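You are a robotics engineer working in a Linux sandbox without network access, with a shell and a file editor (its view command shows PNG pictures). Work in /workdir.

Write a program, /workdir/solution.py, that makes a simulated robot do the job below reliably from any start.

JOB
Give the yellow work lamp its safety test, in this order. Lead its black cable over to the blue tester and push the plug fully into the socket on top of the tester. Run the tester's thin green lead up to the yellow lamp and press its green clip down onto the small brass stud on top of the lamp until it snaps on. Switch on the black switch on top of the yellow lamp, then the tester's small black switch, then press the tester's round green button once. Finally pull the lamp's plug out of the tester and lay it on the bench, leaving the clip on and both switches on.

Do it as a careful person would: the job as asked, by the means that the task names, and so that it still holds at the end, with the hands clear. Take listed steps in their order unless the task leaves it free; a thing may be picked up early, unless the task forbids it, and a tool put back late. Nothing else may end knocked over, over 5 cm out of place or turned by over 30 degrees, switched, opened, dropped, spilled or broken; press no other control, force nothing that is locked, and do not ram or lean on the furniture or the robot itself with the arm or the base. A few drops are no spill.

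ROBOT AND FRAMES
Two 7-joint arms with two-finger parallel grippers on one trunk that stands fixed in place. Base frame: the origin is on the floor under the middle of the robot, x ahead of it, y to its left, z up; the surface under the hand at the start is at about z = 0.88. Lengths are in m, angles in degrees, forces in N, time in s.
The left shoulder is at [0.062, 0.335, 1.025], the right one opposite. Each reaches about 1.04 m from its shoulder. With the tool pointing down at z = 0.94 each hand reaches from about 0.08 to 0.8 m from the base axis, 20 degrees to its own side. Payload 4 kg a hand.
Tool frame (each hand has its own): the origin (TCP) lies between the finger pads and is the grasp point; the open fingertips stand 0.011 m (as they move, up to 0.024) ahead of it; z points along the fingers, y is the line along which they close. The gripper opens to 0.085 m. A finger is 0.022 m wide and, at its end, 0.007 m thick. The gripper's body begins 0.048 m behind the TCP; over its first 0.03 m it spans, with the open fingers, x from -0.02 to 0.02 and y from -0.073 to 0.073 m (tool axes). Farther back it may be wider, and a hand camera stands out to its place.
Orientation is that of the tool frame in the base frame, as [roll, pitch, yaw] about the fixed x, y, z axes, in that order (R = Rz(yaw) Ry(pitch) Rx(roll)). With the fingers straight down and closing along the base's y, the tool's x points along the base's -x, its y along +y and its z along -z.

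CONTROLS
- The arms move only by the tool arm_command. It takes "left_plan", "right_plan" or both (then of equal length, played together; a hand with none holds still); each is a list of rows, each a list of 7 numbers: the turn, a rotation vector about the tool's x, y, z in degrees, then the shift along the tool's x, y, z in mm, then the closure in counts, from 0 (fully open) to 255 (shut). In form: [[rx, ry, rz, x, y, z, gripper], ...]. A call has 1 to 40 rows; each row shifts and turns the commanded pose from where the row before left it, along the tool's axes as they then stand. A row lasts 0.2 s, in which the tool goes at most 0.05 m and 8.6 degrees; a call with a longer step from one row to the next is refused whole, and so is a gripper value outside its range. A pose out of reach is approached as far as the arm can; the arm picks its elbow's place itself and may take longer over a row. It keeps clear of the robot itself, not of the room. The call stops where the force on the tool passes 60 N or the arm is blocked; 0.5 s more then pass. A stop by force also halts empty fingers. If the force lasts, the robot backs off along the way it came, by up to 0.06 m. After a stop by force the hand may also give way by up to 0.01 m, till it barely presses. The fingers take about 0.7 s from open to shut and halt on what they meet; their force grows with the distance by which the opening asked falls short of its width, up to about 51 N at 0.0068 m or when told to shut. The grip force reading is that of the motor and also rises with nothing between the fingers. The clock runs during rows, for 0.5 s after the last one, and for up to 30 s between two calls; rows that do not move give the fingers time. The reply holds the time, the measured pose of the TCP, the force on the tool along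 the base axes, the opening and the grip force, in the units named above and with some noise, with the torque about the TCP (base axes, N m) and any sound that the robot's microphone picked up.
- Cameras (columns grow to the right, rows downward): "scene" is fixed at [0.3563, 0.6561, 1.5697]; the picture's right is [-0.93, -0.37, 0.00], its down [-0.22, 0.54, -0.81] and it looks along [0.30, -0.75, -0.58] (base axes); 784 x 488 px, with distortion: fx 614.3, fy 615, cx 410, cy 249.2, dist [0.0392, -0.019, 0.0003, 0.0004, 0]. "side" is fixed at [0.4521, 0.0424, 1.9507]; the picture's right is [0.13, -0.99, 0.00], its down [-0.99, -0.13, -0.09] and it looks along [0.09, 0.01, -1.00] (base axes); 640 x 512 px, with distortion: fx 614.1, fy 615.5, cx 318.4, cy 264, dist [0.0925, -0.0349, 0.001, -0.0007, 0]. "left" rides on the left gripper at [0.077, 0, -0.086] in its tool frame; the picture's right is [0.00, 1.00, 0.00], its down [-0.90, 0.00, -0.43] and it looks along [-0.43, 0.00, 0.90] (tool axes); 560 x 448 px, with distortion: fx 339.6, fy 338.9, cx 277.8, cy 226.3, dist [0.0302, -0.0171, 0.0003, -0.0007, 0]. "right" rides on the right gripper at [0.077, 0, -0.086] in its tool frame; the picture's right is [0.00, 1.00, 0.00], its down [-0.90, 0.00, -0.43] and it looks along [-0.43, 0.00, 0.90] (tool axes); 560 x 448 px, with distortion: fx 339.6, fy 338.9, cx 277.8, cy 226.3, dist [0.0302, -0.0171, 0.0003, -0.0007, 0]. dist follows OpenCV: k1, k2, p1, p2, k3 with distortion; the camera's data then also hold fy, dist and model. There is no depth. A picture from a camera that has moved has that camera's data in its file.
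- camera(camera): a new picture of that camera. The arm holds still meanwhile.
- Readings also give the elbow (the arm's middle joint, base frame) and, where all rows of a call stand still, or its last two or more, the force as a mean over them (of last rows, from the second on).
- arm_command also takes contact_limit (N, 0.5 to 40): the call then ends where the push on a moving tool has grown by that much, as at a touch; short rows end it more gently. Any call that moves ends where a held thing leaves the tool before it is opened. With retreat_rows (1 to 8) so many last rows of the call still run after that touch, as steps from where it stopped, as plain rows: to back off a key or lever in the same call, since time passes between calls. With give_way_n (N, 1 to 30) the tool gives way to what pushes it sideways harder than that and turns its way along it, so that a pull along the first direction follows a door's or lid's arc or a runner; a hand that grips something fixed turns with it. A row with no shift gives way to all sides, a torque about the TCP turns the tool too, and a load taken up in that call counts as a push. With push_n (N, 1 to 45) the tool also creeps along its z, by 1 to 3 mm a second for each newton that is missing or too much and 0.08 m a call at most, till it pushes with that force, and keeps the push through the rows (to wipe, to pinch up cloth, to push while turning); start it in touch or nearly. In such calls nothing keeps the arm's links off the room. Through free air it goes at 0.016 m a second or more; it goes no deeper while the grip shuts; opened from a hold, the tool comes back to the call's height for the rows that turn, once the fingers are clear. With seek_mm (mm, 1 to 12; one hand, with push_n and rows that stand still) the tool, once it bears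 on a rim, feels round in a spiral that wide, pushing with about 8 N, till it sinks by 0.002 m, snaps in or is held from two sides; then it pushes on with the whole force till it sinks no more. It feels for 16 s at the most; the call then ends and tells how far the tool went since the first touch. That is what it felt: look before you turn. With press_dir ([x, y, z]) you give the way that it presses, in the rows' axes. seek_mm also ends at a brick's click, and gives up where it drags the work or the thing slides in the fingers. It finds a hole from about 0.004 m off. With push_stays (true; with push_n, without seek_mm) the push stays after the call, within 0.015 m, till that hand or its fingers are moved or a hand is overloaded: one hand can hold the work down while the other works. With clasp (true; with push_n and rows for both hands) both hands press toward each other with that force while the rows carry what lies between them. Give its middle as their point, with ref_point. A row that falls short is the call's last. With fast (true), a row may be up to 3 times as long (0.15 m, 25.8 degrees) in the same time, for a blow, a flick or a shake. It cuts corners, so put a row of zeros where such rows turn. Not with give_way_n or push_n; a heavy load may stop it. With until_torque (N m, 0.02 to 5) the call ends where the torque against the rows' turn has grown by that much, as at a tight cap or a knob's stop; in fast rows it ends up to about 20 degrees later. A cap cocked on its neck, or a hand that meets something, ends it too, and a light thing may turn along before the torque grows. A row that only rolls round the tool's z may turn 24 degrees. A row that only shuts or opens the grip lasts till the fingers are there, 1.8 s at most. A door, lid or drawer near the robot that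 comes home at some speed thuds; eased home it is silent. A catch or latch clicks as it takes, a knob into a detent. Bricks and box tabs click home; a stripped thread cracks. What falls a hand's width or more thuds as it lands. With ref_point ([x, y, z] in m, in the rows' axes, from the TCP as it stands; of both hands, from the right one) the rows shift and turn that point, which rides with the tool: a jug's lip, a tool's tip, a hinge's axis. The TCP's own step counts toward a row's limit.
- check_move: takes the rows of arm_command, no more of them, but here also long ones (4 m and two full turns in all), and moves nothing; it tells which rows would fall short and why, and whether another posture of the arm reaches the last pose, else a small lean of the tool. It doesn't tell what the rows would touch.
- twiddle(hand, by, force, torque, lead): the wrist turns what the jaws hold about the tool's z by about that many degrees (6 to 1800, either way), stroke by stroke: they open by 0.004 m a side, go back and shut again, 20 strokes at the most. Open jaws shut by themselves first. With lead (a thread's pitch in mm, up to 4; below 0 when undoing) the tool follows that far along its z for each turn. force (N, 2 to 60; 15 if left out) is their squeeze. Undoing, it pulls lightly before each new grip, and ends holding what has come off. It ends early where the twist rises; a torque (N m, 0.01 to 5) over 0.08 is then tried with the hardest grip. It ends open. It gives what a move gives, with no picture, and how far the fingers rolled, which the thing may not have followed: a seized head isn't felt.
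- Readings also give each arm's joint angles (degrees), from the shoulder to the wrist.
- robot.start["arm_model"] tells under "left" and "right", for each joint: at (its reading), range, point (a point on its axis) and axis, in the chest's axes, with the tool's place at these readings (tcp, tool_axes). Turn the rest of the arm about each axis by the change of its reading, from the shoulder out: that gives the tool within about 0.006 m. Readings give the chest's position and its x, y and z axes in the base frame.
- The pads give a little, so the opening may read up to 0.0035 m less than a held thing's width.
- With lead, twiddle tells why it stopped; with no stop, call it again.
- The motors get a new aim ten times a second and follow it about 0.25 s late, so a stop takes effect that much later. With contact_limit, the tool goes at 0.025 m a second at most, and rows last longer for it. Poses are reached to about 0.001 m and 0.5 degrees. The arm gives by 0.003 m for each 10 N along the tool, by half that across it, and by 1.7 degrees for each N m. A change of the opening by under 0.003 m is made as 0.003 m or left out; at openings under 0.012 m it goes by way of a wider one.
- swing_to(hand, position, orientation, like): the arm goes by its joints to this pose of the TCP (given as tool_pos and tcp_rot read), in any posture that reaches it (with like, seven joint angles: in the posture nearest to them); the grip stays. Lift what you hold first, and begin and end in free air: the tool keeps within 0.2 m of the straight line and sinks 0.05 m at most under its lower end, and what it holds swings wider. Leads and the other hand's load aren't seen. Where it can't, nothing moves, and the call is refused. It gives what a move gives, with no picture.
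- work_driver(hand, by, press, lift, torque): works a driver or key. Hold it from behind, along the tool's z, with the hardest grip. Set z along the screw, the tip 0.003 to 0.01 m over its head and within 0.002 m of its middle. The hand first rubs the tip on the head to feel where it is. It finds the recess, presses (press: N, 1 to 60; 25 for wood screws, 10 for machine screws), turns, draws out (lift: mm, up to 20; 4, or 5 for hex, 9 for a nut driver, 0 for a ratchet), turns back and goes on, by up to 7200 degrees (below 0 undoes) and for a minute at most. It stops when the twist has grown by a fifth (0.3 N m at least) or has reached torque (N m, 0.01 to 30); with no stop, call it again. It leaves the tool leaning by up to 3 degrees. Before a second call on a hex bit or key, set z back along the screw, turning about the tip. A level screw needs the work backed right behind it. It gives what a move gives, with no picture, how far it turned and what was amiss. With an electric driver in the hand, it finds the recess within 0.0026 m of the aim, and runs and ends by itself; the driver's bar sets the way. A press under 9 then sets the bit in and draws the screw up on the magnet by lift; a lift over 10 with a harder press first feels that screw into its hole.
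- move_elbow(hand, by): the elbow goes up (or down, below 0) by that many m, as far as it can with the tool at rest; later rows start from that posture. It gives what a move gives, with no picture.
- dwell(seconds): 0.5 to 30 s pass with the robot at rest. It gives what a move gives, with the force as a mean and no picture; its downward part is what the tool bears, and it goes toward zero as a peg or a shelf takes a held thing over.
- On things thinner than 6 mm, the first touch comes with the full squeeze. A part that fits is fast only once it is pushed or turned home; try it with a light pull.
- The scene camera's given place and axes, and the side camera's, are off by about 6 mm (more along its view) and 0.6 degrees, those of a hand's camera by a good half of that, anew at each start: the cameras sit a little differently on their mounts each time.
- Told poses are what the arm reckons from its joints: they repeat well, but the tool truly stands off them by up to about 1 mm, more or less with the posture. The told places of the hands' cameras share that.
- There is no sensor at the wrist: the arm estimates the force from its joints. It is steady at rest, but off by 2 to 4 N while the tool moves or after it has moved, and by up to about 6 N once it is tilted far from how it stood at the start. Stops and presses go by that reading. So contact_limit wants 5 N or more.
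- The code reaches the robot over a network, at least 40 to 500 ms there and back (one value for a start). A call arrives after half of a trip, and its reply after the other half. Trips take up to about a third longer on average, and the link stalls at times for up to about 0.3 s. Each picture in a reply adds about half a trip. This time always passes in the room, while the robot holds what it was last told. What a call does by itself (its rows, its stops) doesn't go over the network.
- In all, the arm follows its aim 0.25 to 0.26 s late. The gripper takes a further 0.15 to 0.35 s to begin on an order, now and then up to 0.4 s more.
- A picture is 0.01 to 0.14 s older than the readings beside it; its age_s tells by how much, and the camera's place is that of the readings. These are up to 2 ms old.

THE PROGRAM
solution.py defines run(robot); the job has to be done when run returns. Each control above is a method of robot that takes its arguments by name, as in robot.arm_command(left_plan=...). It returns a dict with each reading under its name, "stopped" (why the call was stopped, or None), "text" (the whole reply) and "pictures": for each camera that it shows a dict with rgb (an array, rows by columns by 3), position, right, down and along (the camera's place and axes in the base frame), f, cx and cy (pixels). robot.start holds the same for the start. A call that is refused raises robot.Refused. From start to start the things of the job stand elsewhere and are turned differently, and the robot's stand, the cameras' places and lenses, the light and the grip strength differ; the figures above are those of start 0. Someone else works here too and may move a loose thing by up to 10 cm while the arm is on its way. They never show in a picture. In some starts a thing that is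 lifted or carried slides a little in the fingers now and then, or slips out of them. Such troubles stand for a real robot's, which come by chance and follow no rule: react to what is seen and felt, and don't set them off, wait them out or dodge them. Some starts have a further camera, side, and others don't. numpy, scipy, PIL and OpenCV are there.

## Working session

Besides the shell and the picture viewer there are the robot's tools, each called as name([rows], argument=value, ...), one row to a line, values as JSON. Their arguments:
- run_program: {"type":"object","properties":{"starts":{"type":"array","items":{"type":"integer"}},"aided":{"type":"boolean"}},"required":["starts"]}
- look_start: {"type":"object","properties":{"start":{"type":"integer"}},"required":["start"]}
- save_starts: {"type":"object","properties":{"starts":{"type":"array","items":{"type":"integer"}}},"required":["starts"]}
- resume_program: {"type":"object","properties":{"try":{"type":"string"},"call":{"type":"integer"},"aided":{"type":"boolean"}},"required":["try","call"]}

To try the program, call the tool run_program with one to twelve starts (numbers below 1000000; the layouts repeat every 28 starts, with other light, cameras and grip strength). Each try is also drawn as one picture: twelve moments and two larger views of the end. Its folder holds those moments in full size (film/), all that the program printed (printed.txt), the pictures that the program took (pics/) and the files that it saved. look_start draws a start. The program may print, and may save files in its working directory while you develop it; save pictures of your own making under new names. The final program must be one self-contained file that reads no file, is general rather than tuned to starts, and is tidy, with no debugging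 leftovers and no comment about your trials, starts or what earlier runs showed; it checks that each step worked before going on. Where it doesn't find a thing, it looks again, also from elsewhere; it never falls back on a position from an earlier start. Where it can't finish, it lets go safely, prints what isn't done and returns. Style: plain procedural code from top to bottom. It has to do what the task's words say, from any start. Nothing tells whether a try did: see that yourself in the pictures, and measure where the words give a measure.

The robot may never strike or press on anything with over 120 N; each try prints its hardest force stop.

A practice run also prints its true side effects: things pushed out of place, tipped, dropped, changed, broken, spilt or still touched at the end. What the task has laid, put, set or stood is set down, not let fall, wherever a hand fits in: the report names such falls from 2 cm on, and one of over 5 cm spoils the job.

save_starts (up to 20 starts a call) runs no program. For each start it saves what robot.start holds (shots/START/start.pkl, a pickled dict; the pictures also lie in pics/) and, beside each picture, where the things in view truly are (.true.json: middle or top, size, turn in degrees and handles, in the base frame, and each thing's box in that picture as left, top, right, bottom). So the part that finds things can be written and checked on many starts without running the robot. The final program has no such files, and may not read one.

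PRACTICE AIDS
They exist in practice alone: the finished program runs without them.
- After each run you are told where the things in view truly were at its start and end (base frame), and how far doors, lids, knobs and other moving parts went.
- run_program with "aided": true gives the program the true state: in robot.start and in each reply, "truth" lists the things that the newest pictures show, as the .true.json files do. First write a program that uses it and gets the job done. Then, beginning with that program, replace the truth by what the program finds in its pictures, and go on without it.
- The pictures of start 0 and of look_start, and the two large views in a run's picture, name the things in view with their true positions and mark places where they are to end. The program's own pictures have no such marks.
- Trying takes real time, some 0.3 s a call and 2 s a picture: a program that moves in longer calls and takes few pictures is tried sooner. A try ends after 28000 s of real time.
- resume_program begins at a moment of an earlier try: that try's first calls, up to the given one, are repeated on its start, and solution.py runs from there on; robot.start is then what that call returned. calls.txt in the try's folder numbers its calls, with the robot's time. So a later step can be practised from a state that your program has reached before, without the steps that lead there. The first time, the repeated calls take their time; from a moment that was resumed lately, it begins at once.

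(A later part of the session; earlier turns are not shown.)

```bash
cd /workdir && wc -l dev/parts/*.py && cat dev/parts/99_run.py && cat dev/parts/40_motion.py
```

```text
    69 dev/parts/00_head.py
    97 dev/parts/10_geometry.py
    95 dev/parts/20_arm.py
   124 dev/parts/30_room.py
   227 dev/parts/40_motion.py
    82 dev/parts/50_camera.py
   185 dev/parts/55_vision.py
   422 dev/parts/60_find.py
   429 dev/parts/70_carry.py
   346 dev/parts/80_steps.py
    59 dev/parts/99_run.py
  2135 total


def get_ready():
    for hand in HANDS:
        if measured(hand)[2, 3] < 1.2:
            move(hand, shifted(measured(hand), 0.07 * UP))
        swing_to_rest(hand)
    for shift in (0.0, 0.05, -0.05):
        survey(shift)
        if "lamp" in known and find_tester():
            for place in places_for("clip", known["survey"], 1):
                known["clip"] = frame(position=place)
            return True
    return False


def still_set():
    """Sees that the clip and both switches have stayed on; a switch that has not is put on again."""
    for name in ("tester", "lamp"):
        view = look_at_switch(name)
        if not (view and (switch_is_on(view, pivot_of(name), True) or switch_on(name))):
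            return False
    return clip_is_on(view)


def clear_away():
    """Lays down whatever is still held and takes both hands out of the way."""
    for hand in HANDS:
        if holds(hand):
            lay_down(hand, known["held"])
    for hand in HANDS:
        park(hand)


def run(robot):
    start = robot.start
    known.clear()
    known.update({"robot": robot, "reading": start, "model": start["arm_model"],
                  "chest": np.array(start["chest position"]), "random": np.random.default_rng(0),
                  "fixed cameras": [camera for camera in start["pictures"] if camera not in HANDS],
                  "closure": dict.fromkeys(HANDS, 0), "holder": None, "mount error": {}, "gain": {},
                  "sounds": [], "tried": [], "laid down": [], "clip is on": False})
    known["aim"] = {hand: measured(hand) for hand in HANDS}
    steps = [("find the tester and the lamp", get_ready),
             ("plug the lamp into the tester", plug_in),
             ("snap the clip onto the stud", clip_on),
             ("switch the lamp on", lambda: switch_on("lamp")),
             ("switch the tester on", lambda: switch_on("tester")),
             ("press the test button", run_test),
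             ("unplug the lamp and lay the plug on the bench", unplug),
             ("see that the clip and both switches are still on", still_set)]
    try:
        while steps and steps[0][1]():
            print("Done:", steps.pop(0)[0])
    except (robot.Refused, ArithmeticError, LookupError, ValueError, cv2.error) as trouble:
        print("Giving up:", repr(trouble))
    for words, _ in steps:
        print("Not done:", words)
    clear_away()


# ---------------------------------------------------------------- moving the arms

def other_hand(hand):
    return HANDS[hand == "left"]


def shoulder(hand):
    return np.array(known["model"][hand]["point"][1]) + known["chest"]


def joints(hand):
    return np.array(known["reading"][f"{hand}_joint angles"], float)


def measured(hand):
    reading = known["reading"]
    rotation = Rotation.from_euler("xyz", reading[f"{hand}_tcp_rot"], degrees=True).as_matrix()
    return frame(rotation, reading[f"{hand}_tool_pos"])


def aim(hand):
    """The pose that the hand was last told to take."""
    return known["aim"][hand]


def force(hand):
    return np.array(known["reading"][f"{hand}_wrist_force"], float)


def opening(hand):
    return known["reading"][f"{hand}_width"]


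def call(control, **arguments):
    """Uses one of the robot's controls and keeps the readings and the sounds of its reply."""
    reply = getattr(known["robot"], control)(**arguments)
    known["sounds"] += [line for line in reply["text"].splitlines() if line.startswith("heard")]
    if control != "camera":
        known["reading"] = reply
    return reply


def listen():
    known["sounds"] = []


def heard(sound):
    """Whether there was such a sound since listening began."""
    return any(sound in line for line in known["sounds"])


def plan_of(hand, rows):
    return {f"{hand}_plan": [[float(value) for value in row] + [known["closure"][hand]] for row in rows]}


def cut_short():
    """Whether the last move was stopped, or fell short because a pose was out of reach."""
    return bool(known["reading"]["stopped"]) or "out of reach" in known["reading"]["text"]


def send(hand, rows, **options):
    """Plays rows on one hand; tells whether they ran to their end."""
    for first in range(0, len(rows), 40):
        call("arm_command", **plan_of(hand, rows[first:first + 40]), **options)
        if cut_short() or "push_n" in options:
            known["aim"][hand] = measured(hand)
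            return not cut_short()
    return True


def rows_along(start, poses, pace):
    rows = []
    for goal in poses:
        shift = goal[:3, 3] - start[:3, 3]
        spin = Rotation.from_matrix(start[:3, :3].T @ goal[:3, :3]).as_rotvec(degrees=True)
        count = int(max(np.linalg.norm(shift) / pace, np.linalg.norm(spin) / min(8.0, 300 * pace))) + 1
        for pose in between(start, goal, np.arange(count) / count):
            rows.append(np.r_[spin / count, 1000 * pose[:3, :3].T @ shift / count])
        start = goal
    return rows


def move(hand, *poses, pace=0.035, **options):
    """Straight moves through these poses, at pace metres a row; tells whether nothing stopped them."""
    rows = rows_along(aim(hand), poses, pace)
    known["aim"][hand] = poses[-1]
    return send(hand, rows + [np.zeros(6)], **options)


def move_both(goals):
    """Straight moves of both hands at once, well above the bench."""
    rows = {hand: rows_along(aim(hand), [goals[hand]], 0.04) for hand in HANDS}
    count = max(map(len, rows.values())) + 1
    plans = [plan_of(hand, rows[hand] + [np.zeros(6)] * (count - len(rows[hand]))) for hand in HANDS]
    call("arm_command", **plans[0], **plans[1])
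    known["aim"] = {hand: measured(hand) if cut_short() else goals[hand] for hand in HANDS}


def off_aim(hand, slack=0.0018):
    return distance_between(aim(hand), measured(hand)) > slack or turn_between(aim(hand), measured(hand)) > 1.5


def forget_strain(hand):
    """In free air: lets the arm catch up with its aim, or else makes the aim agree with the arm."""
    if off_aim(hand):
        send(hand, [np.zeros(6)] * 3)
    if off_aim(hand):
        known["aim"][hand] = measured(hand)


def settle_at(hand, goal, pace=0.015):
    """Moves to a pose in free air and takes out what the arm misses it by; tells whether it is there."""
    move(hand, goal, pace=pace)
    for _ in range(2):
        if distance_between(goal, measured(hand)) < 0.0009 and turn_between(goal, measured(hand)) < 0.9:
            break
        move(hand, between(aim(hand), aim(hand) @ inverse(measured(hand)) @ goal, [0.75])[0])
    return distance_between(goal, measured(hand)) < 0.004 and turn_between(goal, measured(hand)) < 5


def want_fingers(hand, width):
    """Sets the opening that the next rows ask for."""
    known["closure"][hand] = int(np.clip(round(255 * (1 - width / OPEN)), 0, 255))


def set_fingers(hand, width):
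    want_fingers(hand, width)
    send(hand, [np.zeros(6)])


def press(hand, push, rows=7, **options):
    """Pushes straight down with this force."""
    down = -aim(hand)[2, :3]
    send(hand, [np.zeros(6)] * rows, push_n=push, press_dir=down.tolist(), **options)


def press_till_snap(hand, pushes):
    """Presses harder and harder till something snaps in, then eases off; tells whether it did."""
    for push in pushes:
        if not heard("snap"):
            press(hand, push)
    if not heard("snap") and force(hand)[2] > 38:
        send(hand, [np.r_[0, 0, 0, -aim(hand)[2, :3]]] * 5 + [np.zeros(6)] * 2)
    press(hand, 2, rows=5)
    return heard("snap")


def raise_elbow(hand):
    ideal = arm_chain(hand, elbow_up(hand, aim(hand)[None]))[1][0, 3]
    elbow = np.array(known["reading"][f"{hand}_elbow"])
    if np.linalg.norm(ideal - elbow) > 0.06 and ideal[2] - elbow[2] > 0.005:
        try:
            call("move_elbow", hand=hand, by=float(ideal[2] - elbow[2]))
        except known["robot"].Refused:
            return


def travel(hand, goal, load=None, leave_out=(), pace=0.04, extra_cost=None):
    """Takes the hand to a pose by a way that is clear of everything known; tells whether it got there."""
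    forget_strain(hand)
    width = max(opening(hand), OPEN * (1 - known["closure"][hand] / 255))
    for count, spread in ((40, 0.7), (200, 1.3), (400, 1.8)):
        routes = detours(hand, goal, count, spread)
        cost = trace(hand, routes, width, load, leave_out)
        if extra_cost:
            cost = cost + [extra_cost(route) for route in routes]
        if np.isfinite(cost.min()):
            if not move(hand, *routes[np.argmin(cost)], pace=pace):
                return False
            raise_elbow(hand)
            forget_strain(hand)
            if 0.001 < distance_between(goal, aim(hand)) < 0.03:
                move(hand, goal, pace=0.01)
            return distance_between(goal, measured(hand)) < 0.008
    return False


def mirrored(hand, position, heading, tilt):
    """A pose of the left hand, or its mirror image for the right one."""
    side = 1 if hand == "left" else -1
    return tool_pose(np.array(position) * [1, side, 1], side * heading, tilt)


def rest_pose(hand):
    return mirrored(hand, (0.42, 0.36, 1.27), 0, 35)


def swing(hand, goal, angles):
    """Takes the hand to a pose by its joints, in the posture nearest to these angles, if the arm can."""
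    orientation = Rotation.from_matrix(goal[:3, :3]).as_euler("xyz", degrees=True).tolist()
    try:
        call("swing_to", hand=hand, position=goal[:3, 3].tolist(), orientation=orientation, like=angles.tolist())
    except known["robot"].Refused:
        return
    known["aim"][hand] = measured(hand) if cut_short() else goal


def swing_to_rest(hand):
    """Swings a hand that is well above the bench to its rest, in the posture with the elbow up."""
    swing(hand, rest_pose(hand), elbow_up(hand, rest_pose(hand)[None])[0])
    forget_strain(hand)


def swing_elbow_in(hand):
    """Swings the elbow inward with the tool at rest; that shares an upward pull out among the shoulder's joints."""
    goal, angles = aim(hand), joints(hand)[None]
    upright = elbow_up(hand, goal[None])[0]
    for _ in range(6):
        for _ in range(4):
            free = np.linalg.svd(jacobian(*arm_chain(hand, angles))[0])[2][-1]
            angles = step_joints(hand, angles + 6 * np.sign(free[0]) * free, goal[None], 2)
        if joints(hand)[0] - upright[0] > 41 or clearance(hand, angles, opening(hand))[0] < 0.005:
            break
        swing(hand, goal, angles[0])
    forget_strain(hand)


def park(hand):
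    """Takes an empty hand back to its rest."""
    goal = rest_pose(hand)
    if (distance_between(aim(hand), goal) > 0.01 or turn_between(aim(hand), goal) > 3) and not travel(hand, goal):
        return False
    if np.abs(joints(hand) - elbow_up(hand, goal[None])[0]).max() > 20:
        swing_to_rest(hand)
    return True
```

View /tmp/a.png

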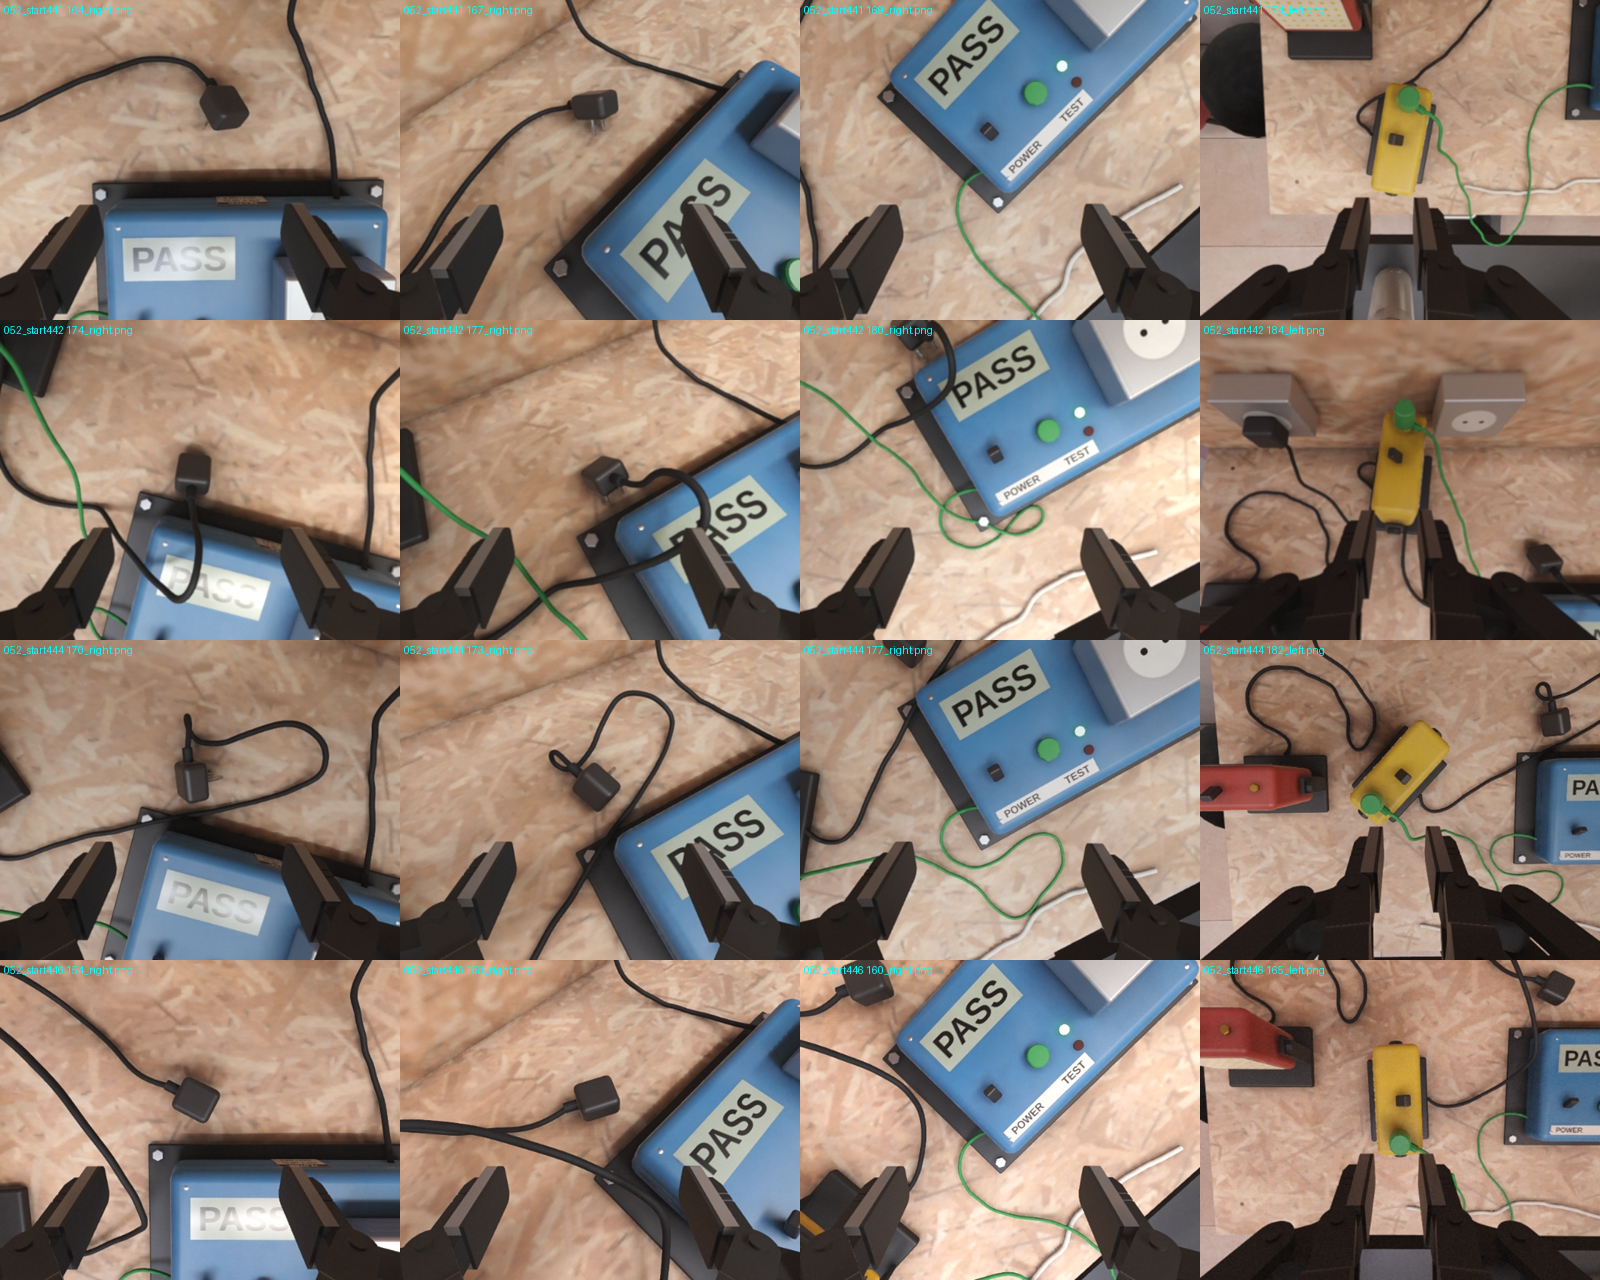

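```bash
cd /workdir && cat dev/parts/80_steps.py
```

```text
# ---------------------------------------------------------------- the steps of the test

def push_plug_home(hand):
    """Pushes the held plug down into the socket, feeling for the holes if its pins stand on the face."""
    listen()
    move(hand, shifted(aim(hand), -(above_home(held_pose(hand)) + 0.002) * UP), pace=0.002, contact_limit=8)
    if above_home(held_pose(hand)) > 0.0135:
        press(hand, 15, seek_mm=6)
    press(hand, 25)
    if above_home(held_pose(hand)) > 0.0135 and not heard("snap"):
        return False
    press_till_snap(hand, (45,))
    known["plug"] = held_pose(hand)
    let_go(hand, known["grip width"] + 0.016)
    return True


def bring_in_low(hand, goal):
    """Brings the plug low over the socket from the lamp's side, so that the socket wipes the cable from under it."""
    side, load = known["tester"][:3, 1], load_of("plug", known["hold"])
    for aside, above in ((0.11, 0.012), (0.09, 0.025), (0.06, 0.035)):
        beside = shifted(goal, aside * side + above * UP)
        if awkwardness(hand, (beside @ inverse(known["hold"]))[None], opening(hand), load)[0] < 20:
            break
    if carry(hand, "plug", beside):
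        check_hold(hand, "plug", [take_picture(hand)])
        way = [shifted(goal, away * side + 0.026 * UP) @ inverse(known["hold"]) for away in (0.7 * aside, 0)]
        clear = np.isfinite(trace(hand, [way], opening(hand), load_of("plug", known["hold"]))[0])
        if clear and move(hand, *way, pace=0.01, contact_limit=15):
            return holds(hand)
    return holds(hand) and carry(hand, "plug", shifted(goal, 0.042 * UP))


def insert_plug(hand):
    """Takes the held plug to the socket, lines it up with the help of the other hand's camera and pushes it in."""
    goal = best_goal(hand, "plug", socket_goals() + stopovers("plug", socket_goals())) if known["firm"] else None
    if lift(hand):
        lead_round_lamp(hand, socket_goals()[0][0])
    if goal is None or on_bench(goal) or not holds(hand) or not bring_in_low(hand, goal):
        return False
    for aside in (0.0, 0.0, 0.004, -0.004):
        check_hold_from_aside(hand, "plug")
        above = shifted(goal, 0.024 * UP + aside * np.cross(measured(hand)[:3, 1], UP))
        if not (settle_at(hand, above @ inverse(known["hold"])) and holds(hand)):
            return False
        if push_plug_home(hand):
            return True
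        move(hand, shifted(aim(hand), 0.03 * UP), pace=0.01)
    return False


def look_at_plug():
    """Checks on the plug in the socket with both hands' cameras, from where they are, or else looks for it."""
    views = [take_picture(hand) for hand in HANDS]
    measure_winding(views)
    if heard("snap") and socket_is_filled(views):
        return True
    pose, share = fit(views, SHAPES["plug"], known["plug"], (0.003, 0.003, 0.006, 4, 4, 4), (16, 10, 6, 3, 2))
    if share < 0.3:
        return socket_is_filled(views) or find_loose("plug")
    known["plug"] = pose
    return True


def hover_over(top, leave_out):
    """Brings shut fingertips over a point; gives the hand and the pose in which they touch it."""
    poses = np.array([backed(tool_pose(top, heading, tilt), tip_reach(0))
                      for heading in range(-90, 91, 15) for tilt in (0, 10, 20)])
    choices = []
    for hand in HANDS:
        costs = awkwardness(hand, poses, 0.0, None, leave_out + ("other arm",))
        costs += distance_between(poses, aim(hand)) + turn_between(poses, aim(hand)) / 200
        costs += angle_between(poses[:, :3, 2], -UP) / 20 + (angle_between(poses[:, :3, 0], (1, 0, 0)) / 90) ** 2
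        choices += [(cost, hand, pose) for cost, pose in zip(costs, poses) if np.isfinite(cost)]
    for _, hand, pose in sorted(choices, key=lambda choice: choice[0])[:4]:
        park(other_hand(hand))
        want_fingers(hand, 0)
        if travel(hand, shifted(pose, 0.05 * UP)):
            return hand, pose
    return None, None


def press_on_plug():
    """Presses a plug that stands in the socket down with the fingertips."""
    hand, touch = hover_over(placed(known["plug"], PLUG_HALF * UP), ("plug", "socket"))
    if hand:
        move(hand, shifted(touch, 0.01 * UP), pace=0.015)
        move(hand, shifted(touch, -0.02 * UP), pace=0.003, contact_limit=10)
        press_till_snap(hand, (25, 45))
        move(hand, shifted(aim(hand), 0.07 * UP), pace=0.02)


def stand_plug_in_socket():
    for _ in range(12):
        if not find_loose("plug"):
            return False
        if plug_in_socket():
            return True
        hand = take_hold("plug", socket_goals())
        if hand and not insert_plug(hand):
            put_away(hand, "plug", socket_goals())
        elif hand and look_at_plug() and plug_in_socket():
            return True
    return False


def plug_in():
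    """The plug is home once it snaps in. Where hard presses bring no snap, it is taken out for a new try."""
    for tries_left in (2, 1, 0):
        if not stand_plug_in_socket():
            return False
        for _ in range(2):
            if plug_in_socket() and not heard("snap"):
                press_on_plug()
                look_at_plug()
        if plug_in_socket() and (heard("snap") or not tries_left and above_home(known["plug"]) < 0.001):
            known["plug"] = seated(known["plug"])
            return True
        if plug_in_socket() and tries_left:
            unplug(socket_goals())
    return False


def stud_goals():
    """The clip's poses on the stud; its lead had better leave toward the tester and clear of the switch."""
    home = placed(known["lamp"], CLIP_HOME)
    to_tester, to_switch = bearing(placed(known["tester"], LEAD_START) - home), bearing(-known["lamp"][:3, 0])
    leads = np.arange(0, 360, 20)
    costs = (wrapped(leads - to_tester) / 100) ** 2 + 2 * (np.abs(wrapped(leads - to_switch)) < 50)
    return [(frame(turn(UP, lead + 90), home), cost) for lead, cost in zip(leads, costs)]


def snap_clip(hand):
    """Takes the held clip to the stud and presses till it snaps."""
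    for again in (False, True):
        suits = holds(hand) and known["firm"] and best_goal(hand, "clip", stud_goals()) is not None
        view = suits and check_lamp(hand, load_of("clip", known["hold"]))
        goal = carry_over(hand, "clip", stud_goals()) if view else None
        if goal is None:
            return False
        if again or known["taken from"][2, 2] < 0.5 or not check_hold(hand, "clip", [take_picture(hand)]):
            check_hold_from_aside(hand, "clip")
        if not settle_at(hand, shifted(goal, 0.008 * UP) @ inverse(known["hold"])):
            return False
        listen()
        move(hand, shifted(aim(hand), -0.02 * UP), pace=0.002, contact_limit=6)
        touches = holds(hand) and abs(held_pose(hand)[2, 3] - goal[2, 3]) < 0.011
        if touches and not press_till_snap(hand, (18, 30)):
            press(hand, 20, seek_mm=4)
            press_till_snap(hand, (45,))
        if heard("snap"):
            known["clip"] = goal
            let_go(hand, BARREL + 0.016)
            return True
        move(hand, shifted(aim(hand), 0.03 * UP), pace=0.01)
        park(other_hand(hand))
    return False


def clip_is_on(view):
    pose, share = fit([view], SHAPES["clip"], known["clip"], (0.002, 0.002, 0.002, 2, 2, 20), (12, 8, 5, 3, 2))
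    return share > 0.3 and distance_between(pose, known["clip"]) < 0.008


def clip_on():
    hand = nearer_hand(known["lamp"][:3, 3])
    park(other_hand(hand))
    check_lamp(hand)
    for _ in range(8):
        if not find_loose("clip"):
            return False
        if heard("snap") and np.linalg.norm(known["clip"][:3, 3] - placed(known["lamp"], CLIP_HOME)) < 0.006:
            known["clip is on"] = True
            return True
        hand = take_hold("clip", stud_goals())
        if hand is None:
            continue
        gripped_at = aim(hand)
        if not (lift(hand) and snap_clip(hand)):
            known["tried"].append((hand, gripped_at))
            put_away(hand, "clip", stud_goals())
        elif clip_is_on(take_picture(hand)):
            known["clip is on"] = True
            return True
    return False


def pivot_of(name):
    """The frame at a switch's pivot: the lever turns about x, and toward y for on."""
    if name == "lamp":
        return known["lamp"] @ frame(position=LAMP_PIVOT)
    return known["tester"] @ frame(turn(UP, -90), TESTER_PIVOT)


def switch_strokes(name):
    """Ways to grip a lever and turn it over that keep off the case under it, as tool poses, and a cost for each."""
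    corners = [(x, y, tip_reach(0.02), 0.0015) for x in (-0.011, 0.011) for y in (-0.019, 0.019)]
    balls, case = np.vstack([corners, hand_balls(0.022)]), boxes_of(CASES[name])
    strokes, costs = [], []
    ways = itertools.product(range(0, 360, 15), range(-90, 91, 6), (-15, -5), (0, -0.005, 0.005))
    for around, lean, end, aside in ways:
        leans = pivot_of(name) @ np.array([frame(turn((1, 0, 0), angle)) for angle in np.linspace(30, end, 4)])
        grip = grip_pose((0, 0, 0), around, lean, 0.007, 0.01) @ frame(position=(aside, 0, 0))
        cost = abs(math.sin(math.radians(2 * around))) / 2 + (end + 15) / 5 + 200 * abs(aside)
        for height in np.arange(0.012, 0.0211, 0.001):
            stroke = leans @ shifted(grip, height * UP)
            stroke = np.array([backed(stroke[0], 0.035), *stroke, backed(stroke[-1], 0.02)])
            centres = balls[:, :3] @ stroke[:, :3, :3].transpose(0, 2, 1) + stroke[:, None, :3, 3]
            if (room_at(centres, case) > balls[:, 3]).all():
                strokes.append(stroke)
                costs.append(cost + 100 * height)
                break
    return inverse(pivot_of(name)) @ np.array(strokes), np.array(costs)


def turn_lever(hand, name, stroke):
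    """Grips the lever and turns it about its pivot, which neither pushes nor tips what it sits on."""
    want_fingers(hand, 0.022)
    if not travel(hand, pivot_of(name) @ stroke[0]):
        return False
    if name == "lamp":
        pose, share = fit([take_picture(hand)], SHAPES["lamp"], known["lamp"], (0.002, 0.002, 0.0002, 0.1, 0.1, 1))
        if share < 0.3:
            return False
        place_lamp(pose, [])
    poses = pivot_of(name) @ stroke
    if not np.isfinite(trace(hand, [poses[1:]], 0.022, None, (f"{name} switch", CASES[name]))[0]):
        return False
    listen()
    turned = False
    if move(hand, poses[1], pace=0.005, contact_limit=8):
        set_fingers(hand, 0)
        turned = 0.005 < opening(hand) < 0.02 and move(hand, *poses[2:5], pace=0.015)
        set_fingers(hand, 0.022)
    forget_strain(hand)
    move(hand, backed(aim(hand), 0.02), pace=0.015)
    return switch_is_on(take_picture(hand), pivot_of(name), turned and heard("click"))


def push_lever(limit):
    """Pushes the lever of the bolted-down tester over with shut fingertips, along with any cable in front of it."""
    pivot = pivot_of("tester")
    hand, low = hover_over(placed(pivot, (0, -0.042, 0.011)), ("tester", "tester switch"))
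    if hand is None:
        return False
    move(hand, low, pace=0.005, contact_limit=10)
    listen()
    move(hand, shifted(aim(hand), 0.032 * pivot[:3, 1]), pace=0.004, contact_limit=limit)
    clicked = heard("click")
    move(hand, shifted(aim(hand), -0.015 * pivot[:3, 1]), shifted(low, 0.05 * UP), pace=0.015)
    return switch_is_on(take_picture(hand), pivot, clicked)


def look_at_switch(name):
    """A picture of a switch from above, or None."""
    hand = nearer_hand(pivot_of(name)[:3, 3])
    park(other_hand(hand))
    if name == "lamp":
        return check_lamp(hand)
    return look_at(hand, pivot_of(name)[:3, 3], 0.24, from_above, unseen=("tester switch",))


def switch_on(name):
    strokes, stroke_costs = switch_strokes(name)
    tried = {hand: np.zeros(len(strokes)) for hand in HANDS}
    for attempt in range(5):
        poses = pivot_of(name) @ strokes
        costs = {}
        for hand in HANDS:
            cost = awkwardness(hand, poses.reshape(-1, 4, 4), 0.022, None, (f"{name} switch", CASES[name], "other arm"))
            costs[hand] = cost.reshape(len(poses), -1).mean(axis=1) + stroke_costs + tried[hand]
            costs[hand] += distance_between(poses[:, 0], aim(hand)) + turn_between(poses[:, 0], aim(hand)) / 200
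        hand = min(HANDS, key=lambda hand: costs[hand].min())
        best = np.argmin(costs[hand])
        if not np.isfinite(costs[hand][best]):
            return False
        park(other_hand(hand))
        if turn_lever(hand, name, strokes[best]) or name == "tester" and push_lever(20 + 5 * attempt):
            return True
        view = look_at_switch(name)
        if view and switch_is_on(view, pivot_of(name)):
            return True
        alike = turn_between(strokes[:, 1], strokes[best, 1]) < 25
        tried[hand] += 2 * alike
        tried[other_hand(hand)] += alike
    return False


def display(hand):
    """What the tester's display shows, as a unit vector of grey values."""
    view, steps = take_picture(hand), np.linspace(-1, 1, 60)
    points = placed(known["tester"], DISPLAY + grid(0.016 * steps, 0.045 * steps, 0.0))
    grey = sample(cv2.GaussianBlur(view["rgb"][..., 1], (0, 0), 1.5), project(view, points)).ravel()
    return unit(grey - grey.mean())


def run_test():
    """Presses the button once and waits till the display changes again, at the test's end."""
    hand, touch = hover_over(placed(known["tester"], BUTTON), ("button", "tester"))
    if hand is None:
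        return False
    ready = display(hand)
    for limit in (12, 25, 40):
        listen()
        move(hand, shifted(touch, 0.01 * UP), pace=0.015)
        move(hand, shifted(touch, -0.02 * UP), pace=0.003, contact_limit=limit)
        move(hand, shifted(touch, 0.05 * UP), pace=0.02)
        running = display(hand)
        if heard("click") or running @ ready < 0.8:
            for _ in range(6):
                call("dwell", seconds=2)
                if display(hand) @ running < 0.8:
                    break
            return True
    return False


def pull_plug(hand):
    """Pulls the gripped plug straight up; tells whether it came out and is still held."""
    start = aim(hand)
    if move(hand, shifted(start, 0.024 * UP), pace=0.003):
        move(hand, shifted(start, 0.055 * UP), pace=0.008)
    forget_strain(hand)
    return holds(hand) and above_home(held_pose(hand)) > 0.03


def unplug(onward=()):
    """Takes the plug out of the socket and to the bench, handy for any onward goals, and sees that it stays there."""
    known["cable"] = np.zeros((0, 3))
    for _ in range(6):
        in_socket = plug_in_socket()
        hand = take_hold("plug", [])
        if hand and (pull_plug(hand) if in_socket else lift(hand)):
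            check_hold(hand, "plug", [take_picture(hand)])
            lay_down(hand, "plug", onward)
        elif hand:
            known["tried"].append((hand, aim(hand)))
            known["plug"] = held_pose(hand) if holds(hand) else known["taken from"]
            let_go(hand, known["grip width"] + SPARE)
        if not find_loose("plug"):
            return False
        if on_bench(known["plug"]):
            return True
    return False
```

```bash
cd /workdir && cat dev/parts/70_carry.py
```

```text
# ---------------------------------------------------------------- picking up and carrying

# The openings that the jaws read on the plug: its sides, its ends, its neck, and from its top to the tips of its pins.
SIDES, ENDS, NECK, PINS = 0.0363, 0.0402, 0.0102, 0.044

# The same across and along the clip, and on its lead.
BARREL, LENGTH, LEAD = 0.0217, 0.0345, 0.003

# Grips that are only good for moving a thing to a better place on the bench.
MAKESHIFT = (NECK, PINS, LENGTH, LEAD)

# How much wider than a thing the jaws open.
SPARE = 0.022

# Balls that cover a thing, in its own frame.
BULK = {"plug": np.array([[0, 0, -0.004, 0.028]]), "clip": np.array([[0, 0, -0.004, 0.013], [0, 0, 0.006, 0.013]])}


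def grip_pose(middle, around, lean, depth, width):
    """A tool pose from above a thing, closing along its y turned by around; the fingertips pass middle by depth."""
    rotation = turn(UP, around) @ turn((0, 1, 0), -lean) @ np.diag([1.0, -1.0, -1.0])
    return backed(frame(rotation, middle), tip_reach(width) - depth)


def depth_for(lean, room=0.0112):
    """How far leaning fingertips may pass a thing's middle and still keep off what is this far under it."""
    return (room - 0.011 * abs(math.sin(math.radians(lean)))) / math.cos(math.radians(lean))


def last_pose(name):
    """How a thing lies, or how it lay before it was picked up."""
    return known[name] if name in known else known["taken from"]


def grips_on_lying_clip():
    """Grips that close level, across the clip and along it; beside the black cable they are shallow, to miss it."""
    clip, across, along = last_pose("clip"), [], []
    beside_cable = (np.linalg.norm(known["cable"] - clip[:3, 3], axis=1) < 0.025).any()
    upward, rooms = bearing(clip[2, :3]), (0.0035,) if beside_cable else (0.0085, 0.0065)
    lying = frame(turn(UP, upward) @ turn((0, 1, 0), 90))
    for side, room, slant in itertools.product((-1, 1), rooms, range(-30, 51, 10)):
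        around, depth, shallow = upward + 90 + 90 * side, depth_for(slant, room), (0.0085 - room) / 0.002
        middle = (0, 0, min(0.006, 0.008 - slant / 1e4))
        across.append((grip_pose(middle, around, side * (90 - slant), depth, BARREL), shallow + (side < 0)))
        along.append((lying @ grip_pose((0, 0, 0), 90 * side, slant, depth, LENGTH), 6 + shallow + (slant / 30) ** 2))
    return {BARREL: across, LENGTH: along}


def grips_on_lead():
    """Grips on the clip's lead, with the fingertips down to what the clip rests on."""
    clip, lead, grips = last_pose("clip"), known["lead"], []
    for index, back, lean in itertools.product((3, 4, 5), (0, 180), range(-30, 31, 10)):
        spot = (*lead[index, :2], clip[2, 3] - resting_height(clip))
        pose = grip_pose(spot, bearing(lead[index + 1] - lead[index - 1]) + back, lean, depth_for(lean, -0.0005), LEAD)
        grips.append((inverse(clip) @ pose, 2 * (index + 1) + (lean / 20) ** 2))
    return grips


def grips_on_lying_plug():
    """Grips that close level on the plug's top and on the tips of its pins."""
    plug, grips = last_pose("plug"), []
    middle = plug[:3, 3] - 0.008 * level(bearing(plug[:3, 2]))
    for side, askew, lean in itertools.product((-90, 90), (0, -20, 20), range(-60, 61, 10)):
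        pose = grip_pose(middle, bearing(plug[:3, 2]) + side + askew, lean, depth_for(lean, 0.012), PINS)
        grips.append((inverse(plug) @ pose, 7 + (lean / 40) ** 2 + abs(askew) / 5))
    return grips


def resting_height(clip):
    """How high the middle of the clip is over what it stands or lies on."""
    return 0.017 if clip[2, 2] > 0.5 else 0.011


def grips_for(name):
    """For each width that a thing may be held by: tool poses in its own frame, each with a cost."""
    leans = range(-70, 71, 10)
    if name == "clip" and last_pose(name)[2, 2] < 0.5:
        return {**grips_on_lying_clip(), LEAD: grips_on_lead()}
    if name == "clip":
        return {BARREL: [(grip_pose((0, 0, 0.006), around, lean, depth_for(lean), BARREL), ((lean - 15) / 50) ** 2)
                         for around in range(0, 360, 20) for lean in leans], LEAD: grips_on_lead()}
    grips = {SIDES: [(grip_pose((0, along, 0), around, lean, depth_for(lean), SIDES),
                      ((lean - 15) / 50) ** 2 + 150 * abs(along))
                     for along in (0, -0.011, 0.009) for around in (90, 270) for lean in leans],
             ENDS: [(grip_pose((0, 0, 0), around, side * lean, -0.0075, ENDS), 4 + (lean / 60) ** 2)
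                    for around in (0, 180) for side in (-1, 1) for lean in range(40, 141, 10)]}
    if not plug_in_socket():
        necks = [frame(turn((0, 1, 0), roll), (0, -0.035, 0.001)) for roll in range(0, 360, 15)]
        grips[NECK] = [(neck @ grip_pose((0, 0, 0), around, side * lean, 0.006, NECK), 6 + (lean / 40) ** 2)
                       for neck in necks for around, side in ((90, 1), (270, -1)) for lean in (0, 20, 40)]
    if abs(last_pose(name)[2, 2]) < 0.6:
        grips[PINS] = grips_on_lying_plug()
    return grips


def load_of(name, hold):
    return np.c_[placed(hold, BULK[name][:, :3]), BULK[name][:, 3]]


def cost_of_working(hand, name, poses, width):
    """A cost for gripping or letting go at these tool poses; off the bench, that goes with a hard push or pull."""
    at_work, drawn_back = (awkwardness(hand, tools, width, None, (name, "other arm"))
                           for tools in (shifted(poses, 0.002 * UP), backed(poses, 0.055)))
    return 0.7 * at_work + 0.5 * drawn_back + effort(hand, poses) * (poses[:, 2, 3] > BENCH_Z + 0.1)


def cost_of_placing(hand, name, goals, grips, width):
    """A cost for each of the goals, which are poses of the thing with their own costs, and each of the grips."""
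    places = np.array([goal @ grips for goal, _ in goals])
    costs = cost_of_working(hand, name, places.reshape(-1, 4, 4), width + SPARE / 2).reshape(len(goals), -1)
    return costs + [[cost] for _, cost in goals]


def turned_from(start, goals):
    """The goals, dearer by the turn from start, which twists the thing's cable."""
    return [(goal, cost + (turn_between(goal, start) / 120) ** 2) for goal, cost in goals]


def wrist_heading(hand, poses):
    """How tool poses are turned about the upright, counted the way round that the wrist's range allows."""
    arm = bearing(backed(poses, WRIST_TO_TCP)[..., :3, 3] - shoulder(hand))
    heading = np.degrees(np.arctan2(poses[..., 1, 0] + poses[..., 0, 1], poses[..., 0, 0] - poses[..., 1, 1]))
    return arm + wrapped(heading - arm)


def sweep_round_lamp(start, goal):
    """The angle by which the plug goes round the lamp from start to goal, the way that winds the cable less round it.

    Between the lamp and the wall there has to be room for the hand.
    """
    lamp = known["lamp"]
    back, first, last = (bearing(way) for way in (lamp[:3, 1], (start - lamp)[:3, 3], (goal - lamp)[:3, 3]))
    wound, short = wrapped(first - back), wrapped(last - first)

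    def cost(sweep):
        cramped = room_at(lamp[:3, 3] + 0.11 * level(first + sweep / 2), boxes_of("wall")) < 0.1
        return abs(wound + sweep) + abs(sweep) + 1000 * cramped

    return short if abs(short) < 110 else min(short, short - math.copysign(360, short), key=cost)


def cost_of_coiling(hand, name, goals, grips):
    """For each of the goals and grips, a cost for a coil of cable round the plug, which tends to get under it."""
    if name != "plug":
        return 0.0
    start, ends = last_pose(name), np.array([goal for goal, _ in goals])
    spins = wrist_heading(hand, ends[:, None] @ grips) - wrist_heading(hand, start @ grips)
    windings = known["winding"] + np.array([[sweep_round_lamp(start, end)] for end in ends]) - spins
    return (np.maximum(np.abs(windings) - 130, 0) / 37) ** 2 + (np.maximum(np.abs(spins) - 180, 0) / 60) ** 2


def cable_in_jaws(pose, width):
    """A cost for the cable that the fingers would meet on their way to this pose, and more if it runs across them."""
    x, y, z = placed(inverse(pose), known["cable"]).T
    near = (np.abs(x) < 0.025) & (np.abs(y) < width / 2 + 0.009) & (z > -0.1) & (z < 0.026)
    if near.sum() < 5:
        return 0.0
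    course = np.linalg.eigh(np.cov(x[near], y[near]))[1][:, -1]
    return math.sqrt(np.clip((0.016 - np.abs(x[near])) / 0.008, 0, 1).sum()) * (0.3 + course[0] ** 2)


def cost_of_picking(hand, name, poses, width):
    """A cost for gripping a thing at these tool poses; the socket takes a pull that needs the wrist near the body."""
    costs = cost_of_working(hand, name, poses, width + SPARE)
    for index in np.flatnonzero(np.isfinite(costs)):
        costs[index] += cable_in_jaws(poses[index], width + SPARE)
    for tried_hand, tried in known["tried"]:
        alike = (distance_between(poses, tried) < 0.02) * np.clip(1.5 - turn_between(poses, tried) / 22, 0, 2)
        costs += alike * (2.5 if tried_hand == hand else 0.5)
    if name == "plug" and plug_in_socket():
        wrists = backed(poses, WRIST_TO_TCP)[:, :2, 3]
        costs += ((np.linalg.norm(wrists - shoulder(hand)[:2], axis=1) - 0.44) / 0.04) ** 2
    return costs


def plan_carry(name, goals):
    """Ways to take a thing to one of the goals or else to a better place on the bench, the best first.

    Each is a hand, the tool's pose in the thing's frame and the width held.
    """
    plans, halts = [], stopovers(name, goals)
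    for hand, (width, choices) in itertools.product(HANDS, grips_for(name).items()):
        grips = np.array([grip for grip, _ in choices])
        costs = cost_of_picking(hand, name, known[name] @ grips, width) + [cost for _, cost in choices]
        usable, onward = np.argsort(costs)[:np.isfinite(costs).sum()], np.full(len(grips), np.inf)
        for ends, some in (([] if width in MAKESHIFT else goals, usable[:150]), (halts, usable[:16])):
            if ends and len(some):
                placing = cost_of_placing(hand, name, turned_from(known[name], ends), grips[some], width)
                placing += cost_of_coiling(hand, name, ends, grips[some])
                onward[some] = np.minimum(onward[some], placing.min(axis=0))
        plans += [(cost, hand, grip, width) for cost, grip in zip(costs + onward, grips) if np.isfinite(cost)]
    return [plan[1:] for plan in sorted(plans, key=lambda plan: plan[0])]


def best_goal(hand, name, goals):
    """The goal that suits the way in which the hand holds the thing, or None."""
    grip = inverse(known["hold"])[None]
    costs = cost_of_placing(hand, name, turned_from(held_pose(hand), goals), grip, known["grip width"])
    costs += cost_of_coiling(hand, name, goals, grip)
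    return goals[np.argmin(costs)][0] if np.isfinite(costs.min()) else None


def cost_of_going_on(name, poses, goals):
    """For each of these poses on the bench, a cost for the best way to take the thing from there to a goal."""
    best = np.full(len(poses), 80.0)
    for hand, (width, choices) in itertools.product(HANDS, grips_for(name).items()):
        if width not in MAKESHIFT:
            grips = np.array([grip for grip, _ in choices])
            costs = cost_of_placing(hand, name, goals, grips, width).min(axis=0) + [cost for _, cost in choices]
            for index in np.argsort(costs)[:min(14, np.isfinite(costs).sum())]:
                best = np.minimum(best, costs[index] + cost_of_working(hand, name, poses @ grips[index], width + SPARE))
    return best


def bench_goals(name, onward):
    """Poses on free parts of the bench round the tester, each with a cost that includes the way to any onward goals.

    The plug stands on its pins or lies on its side, best between tester and wall. The clip stands or lies as it did,
    on the robot's side, where its lead does not cross the black cable.
    """
    if name == "plug":
        stances = [(turn((0, 1, 0), roll), PLUG_HALF[0], 0 if onward else 8) for roll in (-90, 90)]
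        stances.append((np.eye(3), 0.031, 0))
        spots = [(x, y, 8 * math.hypot(x - 0.16, y - 0.15) + 25 * max(0, -x))
                 for x in (-0.16, -0.05, 0.04, 0.15, 0.2) for y in (0.11, 0.17, 0.23, 0.29)]
    else:
        stances = [(last_pose(name)[:3, :3], resting_height(last_pose(name)), 0)]
        spots = [(x, y, 15 * math.hypot(x + 0.13, y - 0.3))
                 for x in (-0.17, -0.13, -0.08) for y in (0.1, 0.18, 0.27, 0.32, 0.38)]
    poses, costs = [], []
    for (x, y, spot_cost), (stance, height, cost) in itertools.product(spots, stances):
        spot = placed(known["tester"], (x, y, height))
        room = room_at(spot, obstacles(("bench", name)))
        cost += spot_cost + 20 * max(0, 0.08 - room)
        for yaw in range(0, 360, 45) if room > 0.045 else ():
            poses.append(frame(turn(UP, yaw) @ stance, spot))
            costs.append(cost + (name == "plug") * (wrapped(yaw - 135) / 120) ** 2)
    if onward and poses:
        costs = costs + 0.4 * cost_of_going_on(name, np.array(poses), onward)
    return list(zip(poses, costs))


def stopovers(name, goals):
    """The poses on the bench, dearer by the new grip that they take, and the more so the more there have been."""
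    surcharge = (20 if name == "plug" else 35) + 5 * known["laid down"].count(name)
    return [(pose, cost + surcharge) for pose, cost in bench_goals(name, goals)]


def holds(hand):
    """Whether the jaws are shut on the thing last gripped."""
    return known["holder"] == hand and opening(hand) > 0.6 * known["grip width"]


def let_go(hand, width):
    """Opens the fingers and draws them back."""
    known["holder"] = None
    set_fingers(hand, width)
    forget_strain(hand)
    move(hand, backed(aim(hand), 0.02), shifted(backed(aim(hand), 0.045), 0.015 * UP), pace=0.015)


def spread_cable(hand, name, pose, width):
    """Opens shut fingers just short of the thing, which pushes strands of cable out of their way to this pose."""
    tips = np.array([(x, y, tip_reach(0)) for x in np.linspace(-0.011, 0.011, 7) for y in (-0.007, 0.007)])
    stops = [backed(pose, back) for back in np.arange(0.055, 0.0, -0.001)]
    free = list(itertools.takewhile(lambda stop: room_at(placed(stop, tips), boxes_of(name)).min() > 0.001, stops))
    if free:
        move(hand, free[-1], pace=0.005, contact_limit=6)
    set_fingers(hand, width + SPARE)


def close_on(hand, name, grip, width):
    """From just above the thing, places it once more and grips it; tells whether it is held well enough.

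    With the cable caught too, the grip is not firm; that will do to move a plug out of a place where grips failed.
    """
    view, in_socket = take_picture(hand), name == "plug" and plug_in_socket()
    if width != LEAD and not (in_socket and socket_is_filled([view])):
        pose, share = fit([view], SHAPES[name], known[name], (0.002, 0.002, 0.001, 1, 1, 2), (14, 8, 5, 3, 2))
        if share < 0.3:
            return False
        sunk = BENCH_Z + resting_height(pose) - pose[2, 3] if name == "clip" else 0.0
        known[name] = shifted(pose, max(sunk, 0.0) * UP)
    pose, way = known[name] @ grip, [backed(known[name] @ grip, 0.035)]
    if opening(hand) < width:
        spread_cable(hand, name, pose, width)
        way = []
    if not move(hand, *way, pose, pace=0.005, contact_limit=12) or off_aim(hand, 0.003):
        let_go(hand, width + SPARE)
        return False
    set_fingers(hand, 0)
    excess = opening(hand) - width
    fits = abs(excess) < (0.0017 if name == "plug" else 0.0021)
    may_be_loose = width in (NECK, PINS) or name == "plug" and not in_socket and known["tried"]
    if not (fits or may_be_loose and -0.004 < excess < 0.012):
        let_go(hand, width + SPARE)
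        return False
    firm = fits and width not in MAKESHIFT
    known.update({"holder": hand, "hold": inverse(grip), "held": name, "firm": firm, "grip width": opening(hand)})
    known["taken from"] = known.pop(name)
    return True


def nudge(name):
    """Pushes a thing that lies too awkwardly for any grip toward more room, with shut fingertips."""
    middle = np.r_[known[name][:2, 3], max(known[name][2, 3] - 0.008, BENCH_Z + 0.012)]
    hand, strokes, costs = nearer_hand(middle), [], []
    for way, heading, tilt in itertools.product(range(0, 360, 30), range(-90, 91, 30), (0, 20, 40)):
        touch = backed(tool_pose(middle, heading, tilt), tip_reach(0))
        strokes.append([shifted(touch, along * level(way)) for along in (-0.045, 0.0, 0.04)])
        room = room_at(middle + 0.07 * level(way), obstacles(("bench", name)))
        costs.append(100 * max(0, 0.1 - room) + level(way)[0] + known["random"].uniform())
    park(other_hand(hand))
    for poses, leave_out in zip(np.swapaxes(strokes, 0, 1), ((), (name,), (name,))):
        costs = costs + awkwardness(hand, poses, 0.0, None, leave_out) / 3
    stroke = strokes[np.argmin(costs)]
    want_fingers(hand, 0)
    if np.isfinite(costs.min()) and travel(hand, backed(stroke[0], 0.05)):
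        move(hand, *stroke, pace=0.005, contact_limit=10)
        move(hand, backed(aim(hand), 0.05), pace=0.015)


def take_hold(name, goals):
    """Grips the plug or the clip, fit for one of the goals or else for the bench; gives the hand, or None."""
    in_socket, plans = name == "plug" and plug_in_socket(), plan_carry(name, goals)
    if not plans and not in_socket:
        nudge(name)
    for hand, grip, width in plans[:4]:
        pose = known[name] @ grip
        comes_shut = width not in (NECK, LEAD) and (in_socket or cable_in_jaws(pose, width + SPARE) > 0)
        want_fingers(hand, 0 if comes_shut else width + SPARE)
        if distance_between(aim(other_hand(hand)), pose) < 0.35:
            park(other_hand(hand))
        arrived = travel(hand, backed(pose, 0.055))
        if arrived and in_socket:
            swing_elbow_in(hand)
        if arrived and close_on(hand, name, grip, width):
            return hand
        known["tried"].append((hand, pose))
        if arrived:
            break
    return None


def lift(hand):
    """Lifts what was just gripped back the way the fingers came; tells whether it came along."""
    out = shifted(backed(aim(hand), 0.03), 0.004 * UP)
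    return move(hand, out, shifted(out, 0.02 * UP), pace=0.012) and holds(hand)


def check_hold(hand, name, views):
    """Measures how the thing sits in the fingers, from views of this very moment; tells whether it has stayed put.

    It can only slide along the pads.
    """
    colour, parts, floor = SHAPES[name]
    shape, tool = (colour, [placed(known["hold"], part) for part in parts], floor), measured(hand)
    pose, share = fit(views, shape, tool, (0.001, 0.0003, 0.001, 0.3, 1.5, 0.3), (10, 6, 3, 2))
    slid, slid_share = fit(views, shape, tool, (0.004, 0.0005, 0.004, 0.5, 4, 0.5), (30, 20, 12, 6, 3, 2))
    has_slid = slid_share > share + 0.15
    if max(share, slid_share) > 0.3:
        known["hold"] = inverse(tool) @ (slid if has_slid else pose) @ known["hold"]
    return share > 0.3 and not has_slid


def check_hold_from_aside(hand, name):
    """Measures how the thing sits in the fingers with the help of the other hand's camera."""
    closing = measured(hand)[:3, 1]
    side = look_at(other_hand(hand), held_pose(hand)[:3, 3], 0.24, lambda ways: 4 * (1 - np.abs(ways @ closing)))
    check_hold(hand, name, [view for view in (take_picture(hand), side) if view])


def held_pose(hand):
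    return measured(hand) @ known["hold"]


def carry(hand, name, goal):
    """Takes the held thing to a pose, keeping it low; tells whether it is there and still held."""
    def height(route):
        return 3 * max(0, route[:, 2, 3].max() - max(route[-1, 2, 3], aim(hand)[2, 3]))

    tool, load = goal @ inverse(known["hold"]), load_of(name, known["hold"])
    return travel(hand, tool, load, pace=0.025, extra_cost=height) and holds(hand)


def carry_over(hand, name, goals):
    """Takes the held thing just over the best of the goals that there is a way to; gives that goal, or None."""
    for _ in range(4):
        goal = best_goal(hand, name, goals) if goals and holds(hand) else None
        if goal is None or carry(hand, name, shifted(goal, 0.02 * UP)):
            return goal
        goals = [(pose, cost) for pose, cost in goals
                 if distance_between(pose, goal) > 0.01 or turn_between(pose, goal) > 50]
    return None


def lead_round_lamp(hand, goal):
    """Where the lamp is in the way, takes the plug low past it."""
    lamp, here = known["lamp"], held_pose(hand)
    start, sweep = bearing((here - lamp)[:3, 3]), sweep_round_lamp(here, goal)
    if abs(sweep) >= 110:
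        halfway = np.array([frame(pose[:3, :3], lamp[:3, 3] + reach * level(start + sweep / 2) + rise * UP)
                            for pose in between(here, goal, (0, 0.25, 0.5, 0.75, 1))
                            for reach in (0.11, 0.14, 0.17) for rise in (0.09, 0.13)])
        costs = awkwardness(hand, halfway @ inverse(known["hold"]), opening(hand), load_of("plug", known["hold"]))
        costs += 5 * halfway[:, 2, 3] + turn_between(halfway, here) / 200
        if np.isfinite(costs.min()):
            carry(hand, "plug", halfway[np.argmin(costs)])


def lay_down(hand, name, onward=()):
    """Sets the held thing down on the bench, handy for any onward goals, or failing that right below, and lets go."""
    if holds(hand):
        carry_over(hand, name, bench_goals(name, onward))
    if holds(hand):
        move(hand, shifted(aim(hand), (BENCH_Z + 0.005 - held_pose(hand)[2, 3]) * UP), pace=0.003, contact_limit=6)
    if holds(hand):
        known[name] = held_pose(hand)
        known["laid down"].append(name)
    let_go(hand, known["grip width"] + SPARE)
    travel(hand, shifted(backed(aim(hand), 0.03), 0.03 * UP), pace=0.02)


def put_away(hand, name, goals):
    """After a try that failed: lays down what is still held, handy for the next try, and looks over the bench anew."""
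    lay_down(hand, name, goals)
    survey()
```

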